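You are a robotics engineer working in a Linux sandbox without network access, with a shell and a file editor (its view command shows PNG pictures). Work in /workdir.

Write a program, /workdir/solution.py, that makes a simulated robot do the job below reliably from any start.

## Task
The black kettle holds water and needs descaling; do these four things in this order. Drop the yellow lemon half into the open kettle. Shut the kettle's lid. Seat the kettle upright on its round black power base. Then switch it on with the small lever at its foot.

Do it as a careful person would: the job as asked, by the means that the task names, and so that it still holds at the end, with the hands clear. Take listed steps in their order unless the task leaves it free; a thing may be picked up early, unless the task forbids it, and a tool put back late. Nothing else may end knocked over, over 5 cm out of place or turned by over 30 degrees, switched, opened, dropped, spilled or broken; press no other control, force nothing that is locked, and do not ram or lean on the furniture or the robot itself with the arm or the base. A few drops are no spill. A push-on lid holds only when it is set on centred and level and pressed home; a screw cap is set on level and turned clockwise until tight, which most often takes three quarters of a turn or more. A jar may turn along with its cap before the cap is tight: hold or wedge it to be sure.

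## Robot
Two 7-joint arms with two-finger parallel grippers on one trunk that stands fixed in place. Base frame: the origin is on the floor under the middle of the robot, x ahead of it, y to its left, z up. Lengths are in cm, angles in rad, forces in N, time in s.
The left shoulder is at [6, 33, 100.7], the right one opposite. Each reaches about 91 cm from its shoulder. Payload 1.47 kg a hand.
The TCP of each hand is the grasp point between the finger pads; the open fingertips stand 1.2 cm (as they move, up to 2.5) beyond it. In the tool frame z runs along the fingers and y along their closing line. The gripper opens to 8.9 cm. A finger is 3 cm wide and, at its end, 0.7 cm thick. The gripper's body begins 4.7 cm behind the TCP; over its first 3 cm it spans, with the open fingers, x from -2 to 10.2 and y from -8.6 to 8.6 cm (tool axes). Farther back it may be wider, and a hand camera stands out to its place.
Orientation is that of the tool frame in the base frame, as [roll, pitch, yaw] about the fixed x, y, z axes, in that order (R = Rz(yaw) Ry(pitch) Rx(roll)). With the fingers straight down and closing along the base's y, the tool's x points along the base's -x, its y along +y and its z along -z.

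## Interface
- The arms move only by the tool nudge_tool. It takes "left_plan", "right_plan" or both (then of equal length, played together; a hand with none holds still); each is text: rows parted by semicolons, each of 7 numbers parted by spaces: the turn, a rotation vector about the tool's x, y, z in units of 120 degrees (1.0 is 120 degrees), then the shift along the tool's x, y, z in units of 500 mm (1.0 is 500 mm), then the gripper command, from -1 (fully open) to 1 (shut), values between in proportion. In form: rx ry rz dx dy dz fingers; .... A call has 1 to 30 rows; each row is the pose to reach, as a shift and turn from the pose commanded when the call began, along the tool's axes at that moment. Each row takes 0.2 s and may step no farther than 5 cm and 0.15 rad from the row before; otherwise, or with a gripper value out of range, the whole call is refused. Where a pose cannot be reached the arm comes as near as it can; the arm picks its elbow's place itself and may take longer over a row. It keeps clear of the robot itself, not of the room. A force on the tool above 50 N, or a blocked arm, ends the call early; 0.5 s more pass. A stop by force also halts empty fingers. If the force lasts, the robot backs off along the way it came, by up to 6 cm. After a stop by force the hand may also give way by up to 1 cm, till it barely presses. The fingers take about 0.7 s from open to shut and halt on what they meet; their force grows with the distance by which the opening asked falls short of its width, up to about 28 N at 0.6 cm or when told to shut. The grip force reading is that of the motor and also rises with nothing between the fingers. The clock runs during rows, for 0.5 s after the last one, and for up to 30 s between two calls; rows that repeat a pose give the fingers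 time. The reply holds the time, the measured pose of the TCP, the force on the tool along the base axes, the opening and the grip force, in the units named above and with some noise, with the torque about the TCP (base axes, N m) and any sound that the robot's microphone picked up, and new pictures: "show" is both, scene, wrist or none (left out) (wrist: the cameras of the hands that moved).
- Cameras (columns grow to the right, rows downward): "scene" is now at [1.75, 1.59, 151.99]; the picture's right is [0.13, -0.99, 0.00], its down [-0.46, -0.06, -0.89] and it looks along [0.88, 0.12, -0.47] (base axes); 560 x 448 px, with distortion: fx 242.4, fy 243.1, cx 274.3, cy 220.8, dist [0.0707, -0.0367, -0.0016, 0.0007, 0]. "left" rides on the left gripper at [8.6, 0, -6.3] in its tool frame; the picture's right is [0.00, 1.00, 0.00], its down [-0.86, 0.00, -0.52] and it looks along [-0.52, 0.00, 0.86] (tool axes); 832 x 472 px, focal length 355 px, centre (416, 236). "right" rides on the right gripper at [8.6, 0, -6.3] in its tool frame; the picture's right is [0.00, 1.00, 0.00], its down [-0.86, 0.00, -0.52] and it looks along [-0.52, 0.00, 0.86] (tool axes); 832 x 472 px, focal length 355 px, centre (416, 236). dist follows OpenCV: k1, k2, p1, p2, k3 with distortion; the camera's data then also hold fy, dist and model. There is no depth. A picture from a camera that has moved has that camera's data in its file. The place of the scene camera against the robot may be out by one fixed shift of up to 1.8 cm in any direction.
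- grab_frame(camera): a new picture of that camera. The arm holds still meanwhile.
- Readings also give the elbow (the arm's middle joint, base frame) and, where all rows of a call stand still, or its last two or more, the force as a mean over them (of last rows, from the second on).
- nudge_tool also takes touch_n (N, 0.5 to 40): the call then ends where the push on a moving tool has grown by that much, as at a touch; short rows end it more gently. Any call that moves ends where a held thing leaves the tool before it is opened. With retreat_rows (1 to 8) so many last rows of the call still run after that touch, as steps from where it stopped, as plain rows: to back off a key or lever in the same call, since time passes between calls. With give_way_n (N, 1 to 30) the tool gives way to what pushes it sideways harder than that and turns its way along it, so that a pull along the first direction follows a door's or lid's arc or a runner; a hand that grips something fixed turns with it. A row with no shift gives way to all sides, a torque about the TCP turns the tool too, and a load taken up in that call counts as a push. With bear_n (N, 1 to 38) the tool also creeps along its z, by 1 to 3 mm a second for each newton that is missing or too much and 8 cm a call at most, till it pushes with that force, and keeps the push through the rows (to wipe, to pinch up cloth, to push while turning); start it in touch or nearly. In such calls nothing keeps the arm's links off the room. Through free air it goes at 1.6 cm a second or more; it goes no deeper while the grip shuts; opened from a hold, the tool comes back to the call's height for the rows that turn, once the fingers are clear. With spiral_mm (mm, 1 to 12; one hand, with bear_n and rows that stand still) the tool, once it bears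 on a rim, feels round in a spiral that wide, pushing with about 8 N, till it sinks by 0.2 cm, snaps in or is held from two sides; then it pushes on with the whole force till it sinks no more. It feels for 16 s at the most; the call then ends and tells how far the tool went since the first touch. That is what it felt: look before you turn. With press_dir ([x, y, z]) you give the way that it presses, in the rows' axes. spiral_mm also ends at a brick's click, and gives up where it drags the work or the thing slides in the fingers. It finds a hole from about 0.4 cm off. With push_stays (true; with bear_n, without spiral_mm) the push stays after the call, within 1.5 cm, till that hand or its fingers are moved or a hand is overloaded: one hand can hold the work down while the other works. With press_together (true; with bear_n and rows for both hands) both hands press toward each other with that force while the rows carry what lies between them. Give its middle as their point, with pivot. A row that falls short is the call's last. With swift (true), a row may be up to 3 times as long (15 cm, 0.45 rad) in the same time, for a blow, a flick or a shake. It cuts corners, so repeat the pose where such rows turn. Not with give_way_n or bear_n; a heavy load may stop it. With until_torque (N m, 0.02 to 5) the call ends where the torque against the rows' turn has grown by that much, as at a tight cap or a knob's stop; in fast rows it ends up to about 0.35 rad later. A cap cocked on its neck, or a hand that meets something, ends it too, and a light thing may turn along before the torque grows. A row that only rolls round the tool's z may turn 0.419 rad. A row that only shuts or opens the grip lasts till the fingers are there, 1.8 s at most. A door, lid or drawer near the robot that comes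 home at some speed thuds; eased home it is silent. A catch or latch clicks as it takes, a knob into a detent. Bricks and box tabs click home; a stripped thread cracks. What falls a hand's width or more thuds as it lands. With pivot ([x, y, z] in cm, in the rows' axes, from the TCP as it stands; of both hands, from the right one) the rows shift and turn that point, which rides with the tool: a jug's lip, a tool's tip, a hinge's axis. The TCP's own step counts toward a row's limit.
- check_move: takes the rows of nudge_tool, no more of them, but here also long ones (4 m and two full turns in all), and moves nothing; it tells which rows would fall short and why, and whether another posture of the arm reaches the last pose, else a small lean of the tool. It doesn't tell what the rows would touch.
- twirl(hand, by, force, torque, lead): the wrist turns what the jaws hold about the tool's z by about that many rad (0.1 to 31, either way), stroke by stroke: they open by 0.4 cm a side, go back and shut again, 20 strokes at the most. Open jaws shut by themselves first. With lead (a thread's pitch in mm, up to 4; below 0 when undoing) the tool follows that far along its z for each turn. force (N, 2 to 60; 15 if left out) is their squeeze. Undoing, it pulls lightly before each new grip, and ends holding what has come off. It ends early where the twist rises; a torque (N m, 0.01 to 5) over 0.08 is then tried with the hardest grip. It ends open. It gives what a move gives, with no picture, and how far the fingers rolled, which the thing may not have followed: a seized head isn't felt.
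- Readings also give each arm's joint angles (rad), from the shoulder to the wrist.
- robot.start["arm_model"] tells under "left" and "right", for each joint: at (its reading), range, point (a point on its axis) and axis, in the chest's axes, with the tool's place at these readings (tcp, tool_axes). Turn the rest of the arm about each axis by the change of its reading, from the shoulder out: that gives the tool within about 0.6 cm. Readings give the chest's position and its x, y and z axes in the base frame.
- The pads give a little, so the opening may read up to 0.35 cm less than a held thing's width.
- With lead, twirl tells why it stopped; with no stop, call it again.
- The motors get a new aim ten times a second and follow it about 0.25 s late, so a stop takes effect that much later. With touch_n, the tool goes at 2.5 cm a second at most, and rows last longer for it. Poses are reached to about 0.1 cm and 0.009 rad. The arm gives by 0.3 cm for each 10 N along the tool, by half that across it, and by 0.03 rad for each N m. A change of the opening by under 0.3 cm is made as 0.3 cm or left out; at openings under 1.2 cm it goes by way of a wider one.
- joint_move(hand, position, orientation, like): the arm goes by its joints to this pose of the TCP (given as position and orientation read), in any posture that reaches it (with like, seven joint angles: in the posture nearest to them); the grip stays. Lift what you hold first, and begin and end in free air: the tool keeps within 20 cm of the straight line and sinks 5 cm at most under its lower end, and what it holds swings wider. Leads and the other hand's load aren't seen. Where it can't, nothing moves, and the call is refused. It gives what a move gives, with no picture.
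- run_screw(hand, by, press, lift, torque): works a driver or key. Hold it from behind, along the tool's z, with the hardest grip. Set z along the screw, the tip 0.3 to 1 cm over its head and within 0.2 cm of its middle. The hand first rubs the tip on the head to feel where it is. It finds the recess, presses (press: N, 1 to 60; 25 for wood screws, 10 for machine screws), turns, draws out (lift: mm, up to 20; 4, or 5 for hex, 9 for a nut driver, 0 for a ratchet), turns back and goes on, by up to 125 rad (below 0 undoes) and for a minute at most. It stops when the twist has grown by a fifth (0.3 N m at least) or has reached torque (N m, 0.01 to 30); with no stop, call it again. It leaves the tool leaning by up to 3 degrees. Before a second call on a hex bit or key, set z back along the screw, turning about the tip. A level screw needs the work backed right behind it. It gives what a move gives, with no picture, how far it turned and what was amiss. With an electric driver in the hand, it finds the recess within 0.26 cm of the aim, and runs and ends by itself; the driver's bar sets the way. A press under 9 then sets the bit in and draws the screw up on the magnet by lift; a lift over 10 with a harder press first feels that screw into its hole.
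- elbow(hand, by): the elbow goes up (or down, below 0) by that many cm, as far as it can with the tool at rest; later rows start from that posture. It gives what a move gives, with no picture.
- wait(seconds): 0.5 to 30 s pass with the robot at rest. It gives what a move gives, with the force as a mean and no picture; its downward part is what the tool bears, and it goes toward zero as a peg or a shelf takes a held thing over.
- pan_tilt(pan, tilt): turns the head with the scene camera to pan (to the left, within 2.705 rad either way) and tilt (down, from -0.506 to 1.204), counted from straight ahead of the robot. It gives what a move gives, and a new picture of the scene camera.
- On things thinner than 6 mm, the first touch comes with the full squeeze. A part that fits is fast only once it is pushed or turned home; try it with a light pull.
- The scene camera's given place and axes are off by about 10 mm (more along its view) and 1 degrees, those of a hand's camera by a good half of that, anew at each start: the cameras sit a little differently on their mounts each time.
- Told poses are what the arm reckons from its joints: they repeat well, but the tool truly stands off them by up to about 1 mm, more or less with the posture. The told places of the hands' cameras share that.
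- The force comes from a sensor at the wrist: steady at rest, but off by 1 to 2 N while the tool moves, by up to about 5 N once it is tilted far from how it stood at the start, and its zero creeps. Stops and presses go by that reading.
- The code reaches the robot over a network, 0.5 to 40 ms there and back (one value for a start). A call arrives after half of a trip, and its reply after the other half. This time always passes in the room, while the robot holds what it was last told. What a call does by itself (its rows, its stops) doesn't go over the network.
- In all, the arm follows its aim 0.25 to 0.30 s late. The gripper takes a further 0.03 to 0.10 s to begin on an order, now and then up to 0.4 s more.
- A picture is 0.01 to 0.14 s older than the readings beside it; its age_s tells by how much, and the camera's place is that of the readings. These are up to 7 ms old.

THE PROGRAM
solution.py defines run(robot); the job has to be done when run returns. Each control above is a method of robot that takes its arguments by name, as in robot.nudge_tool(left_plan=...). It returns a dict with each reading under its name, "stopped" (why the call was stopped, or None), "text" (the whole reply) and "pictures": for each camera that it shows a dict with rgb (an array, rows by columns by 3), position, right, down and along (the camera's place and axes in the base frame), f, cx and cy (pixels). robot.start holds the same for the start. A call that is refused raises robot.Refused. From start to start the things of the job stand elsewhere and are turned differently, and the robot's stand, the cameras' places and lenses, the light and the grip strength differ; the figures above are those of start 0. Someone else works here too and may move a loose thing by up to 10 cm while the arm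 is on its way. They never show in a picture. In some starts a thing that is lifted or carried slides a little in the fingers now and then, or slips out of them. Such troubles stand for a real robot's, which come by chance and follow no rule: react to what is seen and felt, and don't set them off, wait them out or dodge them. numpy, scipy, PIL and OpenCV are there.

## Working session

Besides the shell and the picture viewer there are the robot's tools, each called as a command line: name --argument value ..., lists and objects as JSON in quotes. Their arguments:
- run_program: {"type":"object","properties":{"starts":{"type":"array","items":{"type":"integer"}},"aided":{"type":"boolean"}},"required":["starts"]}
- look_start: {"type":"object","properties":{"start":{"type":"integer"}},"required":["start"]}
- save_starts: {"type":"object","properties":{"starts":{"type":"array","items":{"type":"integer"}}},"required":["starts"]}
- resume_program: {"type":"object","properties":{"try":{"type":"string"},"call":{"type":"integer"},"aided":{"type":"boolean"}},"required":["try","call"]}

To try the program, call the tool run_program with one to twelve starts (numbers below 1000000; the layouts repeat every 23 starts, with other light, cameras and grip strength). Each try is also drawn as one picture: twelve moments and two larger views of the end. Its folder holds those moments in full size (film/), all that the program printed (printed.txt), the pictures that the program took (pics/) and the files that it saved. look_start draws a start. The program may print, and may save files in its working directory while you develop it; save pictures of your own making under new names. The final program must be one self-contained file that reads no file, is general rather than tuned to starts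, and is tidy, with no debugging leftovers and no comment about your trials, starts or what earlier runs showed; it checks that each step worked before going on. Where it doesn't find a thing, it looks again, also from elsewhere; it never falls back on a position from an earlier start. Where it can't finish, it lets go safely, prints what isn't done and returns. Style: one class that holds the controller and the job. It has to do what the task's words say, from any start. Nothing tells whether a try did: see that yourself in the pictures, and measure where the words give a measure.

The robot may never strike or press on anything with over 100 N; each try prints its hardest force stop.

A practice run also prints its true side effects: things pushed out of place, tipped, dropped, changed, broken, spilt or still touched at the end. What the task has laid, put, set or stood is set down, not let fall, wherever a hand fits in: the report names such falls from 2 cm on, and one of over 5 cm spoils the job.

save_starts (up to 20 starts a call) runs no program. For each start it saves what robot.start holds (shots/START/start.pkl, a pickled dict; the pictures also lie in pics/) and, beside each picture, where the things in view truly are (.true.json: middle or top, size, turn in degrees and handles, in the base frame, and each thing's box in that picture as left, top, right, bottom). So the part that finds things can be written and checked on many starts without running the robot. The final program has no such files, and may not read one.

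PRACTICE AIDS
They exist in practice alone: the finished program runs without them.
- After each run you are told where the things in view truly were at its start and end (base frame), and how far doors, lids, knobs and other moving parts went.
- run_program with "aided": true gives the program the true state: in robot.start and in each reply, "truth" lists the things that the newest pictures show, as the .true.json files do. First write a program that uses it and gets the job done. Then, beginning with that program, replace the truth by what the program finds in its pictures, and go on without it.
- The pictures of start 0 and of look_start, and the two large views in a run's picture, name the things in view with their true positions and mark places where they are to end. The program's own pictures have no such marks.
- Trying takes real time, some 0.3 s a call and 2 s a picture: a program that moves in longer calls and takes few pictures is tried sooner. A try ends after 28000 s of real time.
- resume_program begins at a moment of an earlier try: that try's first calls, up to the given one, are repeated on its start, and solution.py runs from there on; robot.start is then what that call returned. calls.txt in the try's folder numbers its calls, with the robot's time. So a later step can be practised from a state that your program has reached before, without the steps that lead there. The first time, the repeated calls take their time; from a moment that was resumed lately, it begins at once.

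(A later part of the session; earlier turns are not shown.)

run_program --starts '[0,1,4,5,6,7,8,9,10,11,25,26]' --aided true

```text
start 0: the program ran to its end; ended at 168 s after 141 calls; force stops 0; side effects: none; picture: runs/015_start0/film.png
truly, at the start (base frame, cm): lemon half middle [60.2, 29.9, 93.0], turned -132.0 degrees; kettle middle [72.2, -10.4, 100.8], turned -179.0 degrees; kettle lid middle [70.0, -10.5, 116.6], turned to 81.8 degrees (shut 0.0, open 82.0); kettle base top [84.7, 5.9, 92.7], turned -82.0 degrees; kettle switch middle [69.5, -0.8, 93.2], turned to 0.0 degrees (shut 0.0, open 14.0)
truly, at the end (base frame, cm): kettle middle [81.9, 4.5, 102.4], turned -156.0 degrees; kettle lid middle [84.5, 5.5, 112.5], turned to -0.0 degrees (shut 0.0, open 82.0); kettle switch middle [75.9, 12.3, 93.9], turned to 14.0 degrees (shut 0.0, open 14.0); sponge middle [59.8, 43.0, 92.6]
truly, parts that move: kettle lid turns from 0 (shut) to 82 (open) degrees: 81.8 at the start, -0 to 81.8 on the way, -0 at the end; kettle switch turns from 0 (shut) to 14 (open) degrees: 0 at the start, 0 to 14 on the way, 14 at the end; top sink unit drawer slides from 0 (shut) to 475 (open) mm: 0 at the start, 0 to 0 on the way, 0 at the end; second sink unit drawer slides from 0 (shut) to 475 (open) mm: 0 at the start, 0 to 0 on the way, 0 at the end
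Done.

start 1: the program ran to its end; ended at 20 s after 27 calls; force stops 0; side effects: none; picture: runs/015_start1/film.png
truly, at the start (base frame, cm): lemon half middle [88.7, 30.8, 93.0], turned -8.0 degrees; kettle middle [49.2, 14.5, 100.8], turned -116.0 degrees; kettle lid middle [48.3, 12.5, 116.6], turned to 81.8 degrees (shut 0.0, open 82.0); kettle base top [79.3, -13.0, 92.7], turned -170.0 degrees; kettle switch middle [39.4, 16.6, 93.2], turned to 0.0 degrees (shut 0.0, open 14.0)
truly, at the end (base frame, cm): lemon half middle [88.7, 30.8, 93.0], turned -8.0 degrees; kettle middle [49.2, 14.5, 100.8], turned -116.0 degrees; kettle lid middle [50.5, 17.0, 110.9], turned to -0.0 degrees (shut 0.0, open 82.0); kettle base top [79.3, -13.0, 92.7], turned -170.0 degrees; kettle switch middle [39.4, 16.6, 93.2], turned to 0.0 degrees (shut 0.0, open 14.0); kettle base plug middle [80.2, -24.0, 108.0], turned -135.0 degrees
truly, parts that move: kettle lid turns from 0 (shut) to 82 (open) degrees: 81.8 at the start, -0 to 81.8 on the way, -0 at the end; kettle switch turns from 0 (shut) to 14 (open) degrees: 0 at the start, 0 to 0 on the way, 0 at the end; top sink unit drawer slides from 0 (shut) to 475 (open) mm: 0 at the start, 0 to 0 on the way, 0 at the end
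Trying to drop the lemon into the kettle: the lid is not open.
Trying to drop the lemon into the kettle: the lid is not open.
Trying to drop the lemon into the kettle: the lid is not open.
Trying to drop the lemon into the kettle: the lid is not open.
Trying to drop the lemon into the kettle: the lid is not open.
Not done: drop the lemon into the kettle; shut the lid; seat the kettle on its base; switch it on

start 4: the program ran to its end; ended at 190 s after 139 calls; force stops 0; side effects: none; picture: runs/015_start4/film.png
truly, at the start (base frame, cm): lemon half middle [73.2, 9.8, 93.0], turned 54.0 degrees; kettle middle [64.0, -13.4, 100.8], turned -130.0 degrees; kettle lid middle [62.6, -15.1, 116.6], turned to 81.8 degrees (shut 0.0, open 82.0); kettle base top [94.5, 19.7, 92.7], turned -174.0 degrees; kettle switch middle [55.0, -9.1, 93.2], turned to 0.0 degrees (shut 0.0, open 14.0)
truly, at the end (base frame, cm): kettle middle [92.6, 17.3, 102.4], turned -135.0 degrees; kettle lid middle [94.6, 19.3, 112.5], turned to -0.0 degrees (shut 0.0, open 82.0); kettle switch middle [84.2, 22.4, 93.9], turned to 14.0 degrees (shut 0.0, open 14.0); sponge middle [59.8, 38.0, 92.6]
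truly, parts that move: kettle lid turns from 0 (shut) to 82 (open) degrees: 81.8 at the start, -0 to 81.8 on the way, -0 at the end; kettle switch turns from 0 (shut) to 14 (open) degrees: 0 at the start, 0 to 14 on the way, 14 at the end; top sink unit drawer slides from 0 (shut) to 475 (open) mm: 0 at the start, 0 to 0 on the way, 0 at the end; second sink unit drawer slides from 0 (shut) to 475 (open) mm: 0 at the start, 0 to 0 on the way, 0 at the end; third sink unit drawer slides from 0 (shut) to 475 (open) mm: 0 at the start, 0 to 0 on the way, 0 at the end
Done.

start 5: the program ran to its end; ended at 286 s after 226 calls; force stops 0; side effects: none; picture: runs/015_start5/film.png
truly, at the start (base frame, cm): lemon half middle [71.3, 42.4, 93.0], turned -127.0 degrees; kettle middle [57.7, -12.1, 100.8], turned 89.0 degrees; kettle lid middle [57.7, -9.9, 116.6], turned to 81.8 degrees (shut 0.0, open 82.0); kettle base top [84.7, 0.9, 92.7], turned -101.0 degrees; kettle switch middle [67.4, -9.9, 93.2], turned to 0.0 degrees (shut 0.0, open 14.0)
truly, at the end (base frame, cm): kettle middle [82.3, 2.4, 102.4], turned 157.0 degrees; kettle lid middle [84.9, 1.3, 112.5], turned to -0.0 degrees (shut 0.0, open 82.0); kettle switch middle [83.9, 12.1, 93.8], turned to 14.0 degrees (shut 0.0, open 14.0); sponge middle [59.8, 38.0, 92.6]
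truly, parts that move: kettle lid turns from 0 (shut) to 82 (open) degrees: 81.8 at the start, -0 to 81.8 on the way, -0 at the end; kettle switch turns from 0 (shut) to 14 (open) degrees: 0 at the start, 0 to 14 on the way, 14 at the end; top sink unit drawer slides from 0 (shut) to 475 (open) mm: 0 at the start, 0 to 0 on the way, 0 at the end; tap lever turns from 0 (shut) to 40 (open) degrees: -0 at the start, -0 to -0 on the way, -0 at the end; second sink unit drawer slides from 0 (shut) to 475 (open) mm: 0 at the start, 0 to 0 on the way, 0 at the end
Trying to seat the kettle on its base: the kettle is lost from sight.
Trying to seat the kettle on its base: the kettle is lost from sight.
Trying to seat the kettle on its base: the kettle is lost from sight.
Trying to seat the kettle on its base: the kettle is lost from sight.
Done.

start 6: the program ran to its end; ended at 176 s after 136 calls; force stops 0; side effects: none; picture: runs/015_start6/film.png
truly, at the start (base frame, cm): lemon half middle [58.8, 35.2, 93.0], turned 110.0 degrees; kettle middle [52.8, 8.5, 100.8], turned -5.0 degrees; kettle lid middle [55.0, 8.4, 116.6], turned to 81.8 degrees (shut 0.0, open 82.0); kettle base top [73.3, -16.6, 92.7], turned 98.0 degrees; kettle switch middle [54.3, -1.3, 93.2], turned to 0.0 degrees (shut 0.0, open 14.0)
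truly, at the end (base frame, cm): kettle middle [72.4, -19.5, 102.4], turned -111.0 degrees; kettle lid middle [73.5, -16.9, 112.5], turned to -0.0 degrees (shut 0.0, open 82.0); kettle switch middle [62.7, -18.3, 93.9], turned to 14.0 degrees (shut 0.0, open 14.0); kettle base plug middle [80.2, -24.0, 108.0], turned -135.0 degrees; kettle base cord middle [73.2, -29.4, 97.5]
truly, parts that move: kettle lid turns from 0 (shut) to 82 (open) degrees: 81.8 at the start, -0 to 81.8 on the way, -0 at the end; kettle switch turns from 0 (shut) to 14 (open) degrees: 0 at the start, 0 to 14 on the way, 14 at the end; top sink unit drawer slides from 0 (shut) to 475 (open) mm: 0 at the start, 0 to 0 on the way, 0 at the end; second sink unit drawer slides from 0 (shut) to 475 (open) mm: 0 at the start, 0 to 0 on the way, 0 at the end
Done.

start 7: the program ran to its end; ended at 256 s after 191 calls; force stops 0; side effects: none; picture: runs/015_start7/film.png
truly, at the start (base frame, cm): lemon half middle [79.1, 23.7, 93.0], turned 87.0 degrees; kettle middle [80.9, -17.7, 100.8], turned 8.0 degrees; kettle lid middle [83.0, -17.3, 116.6], turned to 81.8 degrees (shut 0.0, open 82.0); kettle base top [70.1, 5.5, 92.7], turned 166.0 degrees; kettle switch middle [84.6, -26.9, 93.2], turned to 0.0 degrees (shut 0.0, open 14.0)
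truly, at the end (base frame, cm): kettle middle [68.4, 8.2, 102.4], turned 120.0 degrees; kettle lid middle [69.7, 5.7, 112.5], turned to -0.0 degrees (shut 0.0, open 82.0); kettle switch middle [75.5, 15.0, 93.9], turned to 14.0 degrees (shut 0.0, open 14.0); sponge middle [59.8, 38.0, 92.6]
truly, parts that move: kettle lid turns from 0 (shut) to 82 (open) degrees: 81.8 at the start, -0 to 81.8 on the way, -0 at the end; kettle switch turns from 0 (shut) to 14 (open) degrees: 0 at the start, 0 to 14 on the way, 14 at the end; tap lever turns from 0 (shut) to 40 (open) degrees: -0 at the start, -0 to -0 on the way, -0 at the end; top sink unit drawer slides from 0 (shut) to 475 (open) mm: 0 at the start, 0 to 0 on the way, 0 at the end; second sink unit drawer slides from 0 (shut) to 475 (open) mm: 0 at the start, 0 to 0 on the way, 0 at the end
Done.

start 8: the program ran to its end; ended at 175 s after 142 calls; force stops 0; side effects: none; picture: runs/015_start8/film.png
truly, at the start (base frame, cm): lemon half middle [69.3, 29.3, 93.0], turned -55.0 degrees; kettle middle [60.4, -1.6, 100.8], turned -90.0 degrees; kettle lid middle [60.4, -3.7, 116.6], turned to 81.8 degrees (shut 0.0, open 82.0); kettle base top [89.6, -16.5, 92.7], turned -53.0 degrees; kettle switch middle [50.7, -4.0, 93.2], turned to 0.0 degrees (shut 0.0, open 14.0)
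truly, at the end (base frame, cm): kettle middle [87.8, -19.3, 102.4], turned -123.0 degrees; kettle lid middle [89.4, -17.0, 112.5], turned to -0.0 degrees (shut 0.0, open 82.0); kettle switch middle [78.5, -16.1, 93.9], turned to 14.0 degrees (shut 0.0, open 14.0); sponge middle [59.8, 33.0, 92.6]
truly, parts that move: kettle lid turns from 0 (shut) to 82 (open) degrees: 81.8 at the start, -0 to 81.8 on the way, -0 at the end; kettle switch turns from 0 (shut) to 14 (open) degrees: 0 at the start, 0 to 14 on the way, 14 at the end; top sink unit drawer slides from 0 (shut) to 475 (open) mm: 0 at the start, 0 to 0 on the way, 0 at the end; second sink unit drawer slides from 0 (shut) to 475 (open) mm: 0 at the start, 0 to 0 on the way, 0 at the end
Done.

start 9: the program ran to its end; ended at 192 s after 152 calls; force stops 0; side effects: none; picture: runs/015_start9/film.png
truly, at the start (base frame, cm): lemon half middle [56.9, 17.2, 93.0], turned -55.0 degrees; kettle middle [78.9, -19.3, 100.8], turned -66.0 degrees; kettle lid middle [79.8, -21.3, 116.6], turned to 81.8 degrees (shut 0.0, open 82.0); kettle base top [86.2, 9.0, 92.7], turned 176.0 degrees; kettle switch middle [71.0, -25.4, 93.2], turned to 0.0 degrees (shut 0.0, open 14.0)
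truly, at the end (base frame, cm): kettle middle [85.9, 5.7, 102.4], turned -101.0 degrees; kettle lid middle [86.4, 8.4, 112.5], turned to -0.0 degrees (shut 0.0, open 82.0); kettle switch middle [76.0, 5.2, 93.9], turned to 14.0 degrees (shut 0.0, open 14.0); sponge middle [64.8, 33.0, 92.6]
truly, parts that move: kettle lid turns from 0 (shut) to 82 (open) degrees: 81.8 at the start, -0 to 81.8 on the way, -0 at the end; kettle switch turns from 0 (shut) to 14 (open) degrees: 0 at the start, 0 to 14 on the way, 14 at the end; top sink unit drawer slides from 0 (shut) to 475 (open) mm: 0 at the start, 0 to 0 on the way, 0 at the end; second sink unit drawer slides from 0 (shut) to 475 (open) mm: 0 at the start, 0 to 0 on the way, 0 at the end
Done.

start 10: the program ran to its end; ended at 504 s after 395 calls; force stops 0; side effects: none; picture: runs/015_start10/film.png
truly, at the start (base frame, cm): lemon half middle [93.7, 21.4, 93.0], turned -3.0 degrees; kettle middle [64.5, 8.5, 100.8], turned -137.0 degrees; kettle lid middle [63.0, 7.0, 116.6], turned to 81.8 degrees (shut 0.0, open 82.0); kettle base top [90.2, -20.8, 92.7], turned 60.0 degrees; kettle switch middle [56.2, 13.9, 93.2], turned to 0.0 degrees (shut 0.0, open 14.0)
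truly, at the end (base frame, cm): kettle middle [87.9, -22.0, 103.1], turned -130.0 degrees; kettle lid middle [89.7, -19.1, 112.9], turned to -0.0 degrees (shut 0.0, open 82.0); kettle switch middle [78.9, -18.2, 95.2], turned to -0.0 degrees (shut 0.0, open 14.0)
truly, parts that move: kettle lid turns from 0 (shut) to 82 (open) degrees: 81.8 at the start, -0 to 81.9 on the way, -0 at the end; kettle switch turns from 0 (shut) to 14 (open) degrees: 0 at the start, 0 to 0 on the way, -0 at the end; top sink unit drawer slides from 0 (shut) to 475 (open) mm: 0 at the start, 0 to 0 on the way, 0 at the end; second sink unit drawer slides from 0 (shut) to 475 (open) mm: 0 at the start, 0 to 0 on the way, 0 at the end
Trying to drop the lemon into the kettle: the lid is not open.
Trying to seat the kettle on its base: the kettle is not down on its base.
Trying to seat the kettle on its base: the kettle is not down on its base.
Trying to seat the kettle on its base: the kettle is not down on its base.
Trying to seat the kettle on its base: the kettle is not down on its base.
Trying to seat the kettle on its base: the kettle is not down on its base.
Not done: seat the kettle on its base; switch it on

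start 11: the program ran to its end; ended at 197 s after 155 calls; force stops 0; side effects: none; picture: runs/015_start11/film.png
truly, at the start (base frame, cm): lemon half middle [69.4, 8.3, 93.0], turned 90.0 degrees; kettle middle [59.3, -10.3, 100.8], turned 96.0 degrees; kettle lid middle [59.0, -8.1, 116.6], turned to 81.8 degrees (shut 0.0, open 82.0); kettle switch middle [68.6, -6.9, 93.2], turned to 0.0 degrees (shut 0.0, open 14.0)
truly, at the end (base frame, cm): kettle middle [78.1, -11.8, 102.4], turned 166.0 degrees; kettle lid middle [80.8, -12.5, 112.5], turned to -0.0 degrees (shut 0.0, open 82.0); kettle switch middle [78.2, -1.9, 93.9], turned to 14.0 degrees (shut 0.0, open 14.0); sponge middle [64.8, 38.0, 92.6]
truly, parts that move: kettle lid turns from 0 (shut) to 82 (open) degrees: 81.8 at the start, -0 to 81.8 on the way, -0 at the end; kettle switch turns from 0 (shut) to 14 (open) degrees: 0 at the start, 0 to 14 on the way, 14 at the end; top sink unit drawer slides from 0 (shut) to 475 (open) mm: 0 at the start, 0 to 0 on the way, 0 at the end; second sink unit drawer slides from 0 (shut) to 475 (open) mm: 0 at the start, 0 to 0 on the way, 0 at the end; third sink unit drawer slides from 0 (shut) to 475 (open) mm: 0 at the start, 0 to 0 on the way, 0 at the end
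Done.

start 25: the program ran to its end; ended at 176 s after 143 calls; force stops 0; side effects: none; picture: runs/015_start25/film.png
truly, at the start (base frame, cm): lemon half middle [57.4, 25.4, 93.0], turned 171.0 degrees; kettle middle [58.5, 7.2, 100.8], turned -94.0 degrees; kettle lid middle [58.4, 5.1, 116.6], turned to 81.8 degrees (shut 0.0, open 82.0); kettle base top [79.2, -0.8, 92.7], turned 92.0 degrees; kettle switch middle [48.7, 5.6, 93.2], turned to 0.0 degrees (shut 0.0, open 14.0)
truly, at the end (base frame, cm): kettle middle [78.8, -4.0, 102.4], turned -101.0 degrees; kettle lid middle [79.4, -1.2, 112.5], turned to -0.0 degrees (shut 0.0, open 82.0); kettle switch middle [68.9, -4.4, 93.9], turned to 14.0 degrees (shut 0.0, open 14.0); sponge middle [59.8, 43.0, 92.6]
truly, parts that move: kettle lid turns from 0 (shut) to 82 (open) degrees: 81.8 at the start, -0 to 81.8 on the way, -0 at the end; kettle switch turns from 0 (shut) to 14 (open) degrees: 0 at the start, 0 to 14 on the way, 14 at the end; top sink unit drawer slides from 0 (shut) to 475 (open) mm: 0 at the start, 0 to 0 on the way, 0 at the end; second sink unit drawer slides from 0 (shut) to 475 (open) mm: 0 at the start, 0 to 0 on the way, 0 at the end
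Done.

start 26: the program ran to its end; ended at 262 s after 183 calls; force stops 0; side effects: none; picture: runs/015_start26/film.png
truly, at the start (base frame, cm): lemon half middle [57.0, 22.1, 93.0], turned 32.0 degrees; kettle middle [60.7, 3.6, 100.8], turned 82.0 degrees; kettle lid middle [60.9, 5.7, 116.6], turned to 81.8 degrees (shut 0.0, open 82.0); kettle base top [87.7, 13.5, 92.7], turned 173.0 degrees
truly, at the end (base frame, cm): kettle middle [84.9, 11.8, 102.4], turned -151.0 degrees; kettle lid middle [87.4, 13.1, 112.5], turned to -0.0 degrees (shut 0.0, open 82.0); kettle switch middle [78.2, 19.1, 93.9], turned to 14.0 degrees (shut 0.0, open 14.0); sponge middle [59.8, 38.0, 92.6]
truly, parts that move: kettle lid turns from 0 (shut) to 82 (open) degrees: 81.8 at the start, -0 to 81.9 on the way, -0 at the end; kettle switch turns from 0 (shut) to 14 (open) degrees: 0 at the start, 0 to 14 on the way, 14 at the end; top sink unit drawer slides from 0 (shut) to 475 (open) mm: 0 at the start, 0 to 0 on the way, 0 at the end; second sink unit drawer slides from 0 (shut) to 475 (open) mm: 0 at the start, 0 to 0 on the way, 0 at the end
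Done.
```

```bash
cd /workdir && echo ---1; cut -c1-170 runs/015_start1/trace.txt | head -12; echo ---10; cut -c1-150 runs/015_start10/trace.txt | head -75; echo ---5; cut -c1-150 runs/015_start5/trace.txt | sed -n '14,42p'; grep -h lamp runs/015_*/trace.txt | tr '\n' ' '
```

```text
---1
  2     2 heard: click
 11    10 look  K63/44(0.4 -0.4 z0.0 y0 t0.0/0) B83/24(0.5 -0.4) L72(0.8 0.2) C56[23.44  4.74 90.99 -0.79]
 11    10 lid 0.15
>>>>>>>>> Trying to drop the lemon into the kettle: the lid is not open.
 15    16 look  K86(0.1 -0.0 z0.0 y-0 t0.0/0) B84(0.3 -0.1) L69(-0.0 0.2)
 15    16 lid 0.14
>>>>>>>>> Trying to drop the lemon into the kettle: the lid is not open.
 19    17 look  K86(0.1 -0.0 z-0.0 y-0 t0.0/0) B83(0.3 -0.1) L71(-0.0 0.1)
 19    17 lid 0.14
>>>>>>>>> Trying to drop the lemon into the kettle: the lid is not open.
 23    19 look  K85(0.1 0.0 z-0.0 y-0 t0.0/0) B84(0.3 -0.1) L72(-0.0 0.1)
 23    19 lid 0.14
---10
 11    11 look  K77/30(-0.8 -1.9 z0.0 y-1 t0.0/0) B80/38(-0.4 -0.9) L70(0.5 1.0) C53[36.54 -2.38 91.   -0.79]
 11    11 lid 0.25
>>>>>>>>> Trying to drop the lemon into the kettle: the lid is not open.
 15    16 look  K77(0.3 0.4 z-0.0 y-0 t0.0/0) B82(0.2 0.1) L77(0.4 0.5)
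 15    16 lid 0.79
 15    16 == approach shift_routehandle_hold left 1.7 [0.8  0.54 0.39 0.64 0.64 0.18]
 26    35 look  K84(0.1 0.0 z0.0 y-0 t0.0/0) B81(0.3 0.1) L50/53(0.3 0.6)
 30    38 look  K83(0.1 -0.1 z0.0 y-0 t0.0/0) B81(0.3 0.0) L48/52(0.2 0.6)
 32    44 grip 0.0 4.8 [-1.8, -1.8, -0.1] [-0.76, 0.74, -0.06]
 37    48 look  K80(-0.0 -0.1 z0.0 y-1 t0.8/1) B83(0.3 0.0) L50/52(0.3 0.6)
 42    59 look  K78(0.3 0.3 z0.0 y-0 t2.4/3) B80(0.1 0.1) L52/51(0.9 0.6)
 44    65 STOP stopped in row 14 (left hand): the force on the tool changed by as much as was asked; the  [-0.4, -0.5, -8.4] [1.5, 1.5, 2.7]
 45    66 STOP stopped in row 4 (left hand): the force on the tool changed by as much as was asked; the c [-0.4, -0.6, -7.7] [1.5, 1.7, 3.0]
 46    67 STOP stopped in row 4 (left hand): the force on the tool changed by as much as was asked; the c [-0.1, -1.6, -6.4] [1.5, 1.6, 3.1]
 61    87 look  K85(0.2 -0.0 z-0.0 y-0 t0.0/0) B81(0.2 -0.1) L77(0.2 0.1)
 61    87 lid 0.90
 61    87 == approach take_route left 6.0 [0.6  0.27 0.46 0.22 0.65 0.78]
 68    95 look  K85(0.2 -0.0 z-0.0 y-0 t0.0/0) B80(0.2 -0.0) L56/56(-0.1 0.1)
 72    98 look  K86(0.1 -0.0 z-0.0 y-1 t0.0/0) B79(0.1 -0.0) L47/46(-0.1 0.1)
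 74   105 grip 4.8 5.4 [0.2, -0.3, 0.3] [0.05, -0.02, 0.04]
 75   107 == approach drop_route left 1.0 [0.33 0.16 1.   0.19 0.26 0.  ]
 82   113 look  K86(0.2 -0.0 z-0.0 y-0 t0.0/0) B84(0.1 0.0)
 86   117 look  K86(0.2 0.0 z-0.0 y-0 t0.0/0) B84(0.1 0.0)
 90   120 look  K86(0.1 -0.0 z-0.0 y-0 t0.0/0) B83(0.1 0.1)
 91   123 heard: thud
 95   124 look  K86(0.1 0.0 z-0.0 y-0 t0.0/0) B83(0.1 0.1)
 95   124 inside True
104   136 look  K85(0.2 0.0 z-0.0 y-0 t0.0/0) B81(0.1 0.1)
104   136 lid 0.89
104   136 == approach lid_route right 0.7 [0.52 0.44 0.36 0.18 0.18 0.67]
111   149 look  K86(0.2 0.0 z-0.0 y-0 t0.0/0) B86(0.1 0.1)
115   152 look  K86(0.2 -0.1 z-0.0 y-1 t0.0/0) B84(0.0 0.1)
116   157 heard: click
126   166 look  K85(0.2 0.0 z0.0 y-0 t0.0/0) B80(0.1 0.0)
126   166 lid 0.02
126   166 == approach seat_route right 1.0 [0.63 0.53 0.88 0.43 0.87 0.73]
138   182 look  K84(0.1 -0.0 z-0.0 y-0 t0.0/0) B78(0.0 0.1)
142   184 look  K83(0.1 -0.1 z-0.0 y-0 t0.0/0) B78(-0.0 0.1)
144   190 grip 0.0 4.8 [-0.5, -0.1, 2.5] [-1.1, 0.5, -0.23]
149   195 look  K78(0.2 0.0 z-0.0 y-0 t1.0/1) B80(0.0 0.1)
153   201 look  K78(0.3 -0.2 z-0.1 y-1 t0.5/0) B74(-0.0 0.0)
157   208 look  K81(0.4 -0.1 z-0.0 y-0 t1.3/2) B85MISS
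159   213 STOP stopped in row 11 (right hand): the force on the tool changed by as much as was asked; the [0.4, -0.2, 0.5] [-2.0, 0.2, -5.4]
160   214 STOP stopped in row 5 (right hand): the force on the tool changed by as much as was asked; the  [0.2, -0.2, 0.3] [-1.6, -0.1, -5.4]
161   216 STOP stopped in row 5 (right hand): the force on the tool changed by as much as was asked; the  [0.1, -0.2, 0.4] [-2.1, 0.1, -4.3]
178   238 look  K57/52MISS B85(0.1 0.0)
187   252 look  K80(0.0 -0.7 z-0.3 y0 t4.6/5) B87(0.1 0.1)
187   252 lid 0.04
>>>>>>>>> Trying to seat the kettle on its base: the kettle is not down on its base.
195   261 look  K87(0.2 -1.0 z-0.3 y-0 t5.7/5) B87(0.1 0.0)
195   261 lid 0.01
195   261 == approach seat_route right 0.9 [0.77 0.46 0.38 0.5  0.67 0.88]
206   277 look  K85(0.1 -1.0 z-0.3 y-0 t5.6/5) B78(0.1 -0.1)
210   279 look  K82(0.2 -1.1 z-0.4 y-1 t5.7/5) B71(0.0 -0.1)
213   287 grip 0.0 4.45 [-1.0, -0.8, 2.2] [-0.56, 0.91, -0.07]
217   289 look  K78(0.5 0.3 z0.1 y-1 t2.9/4) B84MISS
222   292 look  K79(0.7 -0.4 z-0.1 y-1 t1.4/1) B83MISS
224   297 STOP stopped in row 12 (right hand): the force on the tool changed by as much as was asked; the [0.3, -0.4, 0.1] [-2.6, 1.8, -6.2]
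225   298 STOP stopped in row 5 (right hand): the force on the tool changed by as much as was asked; the  [0.4, -0.5, 0.1] [-2.3, 1.9, -6.5]
226   300 STOP stopped in row 4 (right hand): the force on the tool changed by as much as was asked; the  [0.3, -0.5, 0.2] [-2.4, 2.3, -6.1]
241   322 look  K86(0.1 -0.8 z-0.3 y-0 t4.7/4) B84(0.1 0.1)
241   322 lid 0.01
>>>>>>>>> Trying to seat the kettle on its base: the kettle is not down on its base.
245   323 look  K86(0.1 -0.8 z-0.3 y-0 t4.7/4) B84(0.1 0.1)
245   323 lid 0.01
245   323 == approach seat_route right 0.9 [0.51 0.57 0.84 0.52 0.95 0.42]
256   338 look  K85(0.1 -0.9 z-0.3 y-0 t4.7/4) B82(0.0 -0.1)
260   340 look  K80(-0.1 -0.8 z-0.3 y-1 t4.6/4) B75(0.0 -0.1)
263   348 grip 0.0 4.53 [-1.6, -1.1, 1.9] [-0.56, 0.79, -0.02]
267   350 look  K78(0.2 0.1 z-0.0 y-2 t0.9/2) B83MISS
272   355 look  K82(0.4 -0.1 z-0.0 y-1 t1.2/2) B86MISS
274   360 STOP stopped in row 12 (right hand): the force on the tool changed by as much as was asked; the [0.2, -0.5, -0.1] [-2.0, 1.0, -5.3]
275   361 STOP stopped in row 4 (right hand): the force on the tool changed by as much as was asked; the  [0.2, -0.4, -0.2] [-2.5, 1.5, -4.9]
276   362 STOP stopped in row 4 (right hand): the force on the tool changed by as much as was asked; the  [0.3, -0.4, -0.1] [-2.1, 2.0, -5.1]
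291   381 look  K84(-0.0 -0.9 z-0.3 y-0 t4.7/5) B85(0.0 -0.0)
---5
 56    58 look  K82(0.1 -0.1 z0.0 y0 t0.0/0) B79(0.1 -0.1)
 56    58 lid 0.76
 56    58 == approach lid_route right 0.8 [0.41 0.44 0.66 0.94 0.39 0.98]
 65    72 look  K79(0.1 -0.3 z0.0 y-0 t0.0/0) B88(0.1 -0.3)
 69    74 look  K77(0.2 -0.3 z0.0 y1 t0.0/0) B85(0.1 -0.3)
 70    80 heard: click
 80    90 look  K81(0.0 -0.2 z0.0 y-0 t0.0/0) B78(0.0 -0.2)
 80    90 lid 0.05
 80    90 == approach seat_route right 1.7 [0.38 0.57 0.09 0.71 0.56 0.94]
 90   102 look  K56/57MISS B78(0.3 -0.1)
>>>>>>>>> Trying to seat the kettle on its base: the kettle is lost from sight.
100   115 look  K82(0.0 -0.2 z0.0 y-0 t0.0/0) B79(0.0 -0.2)
100   115 lid 0.04
100   115 == approach seat_route right 1.6 [0.11 0.58 0.59 0.71 0.11 0.55]
109   128 look  K56/57MISS B77(0.3 -0.0)
>>>>>>>>> Trying to seat the kettle on its base: the kettle is lost from sight.
119   141 look  K81(0.0 -0.2 z0.0 y-0 t0.0/0) B78(0.0 -0.2)
119   141 lid 0.05
119   141 == approach seat_route right 1.7 [0.14 0.57 0.63 0.73 0.63 0.94]
128   154 look  K57/59MISS B77(0.3 -0.0)
>>>>>>>>> Trying to seat the kettle on its base: the kettle is lost from sight.
139   169 look  K82(0.0 -0.2 z0.0 y-0 t0.0/0) B79(0.1 -0.2)
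139   169 lid 0.06
139   169 == approach seat_route right 1.6 [0.   0.58 0.57 0.71 0.72 0.74]
149   182 look  K59/60MISS B77(0.2 -0.1)
>>>>>>>>> Trying to seat the kettle on its base: the kettle is lost from sight.
159   194 look  K81(0.1 -0.2 z0.0 y-0 t0.0/0) B78(0.1 -0.2)
159   194 lid 0.05
159   194 == approach seat_route right 1.7 [0.   0.56 0.76 0.73 0.48 0.35]
139   165 lamp 146 151   191 lamp 180 141   172 lamp 162 180   258 lamp 122 135   182 lamp 158 222   281 lamp 174 134   172 lamp 167 188   252 lamp 198 140   172 lamp 143 147   184 lamp 172 
```

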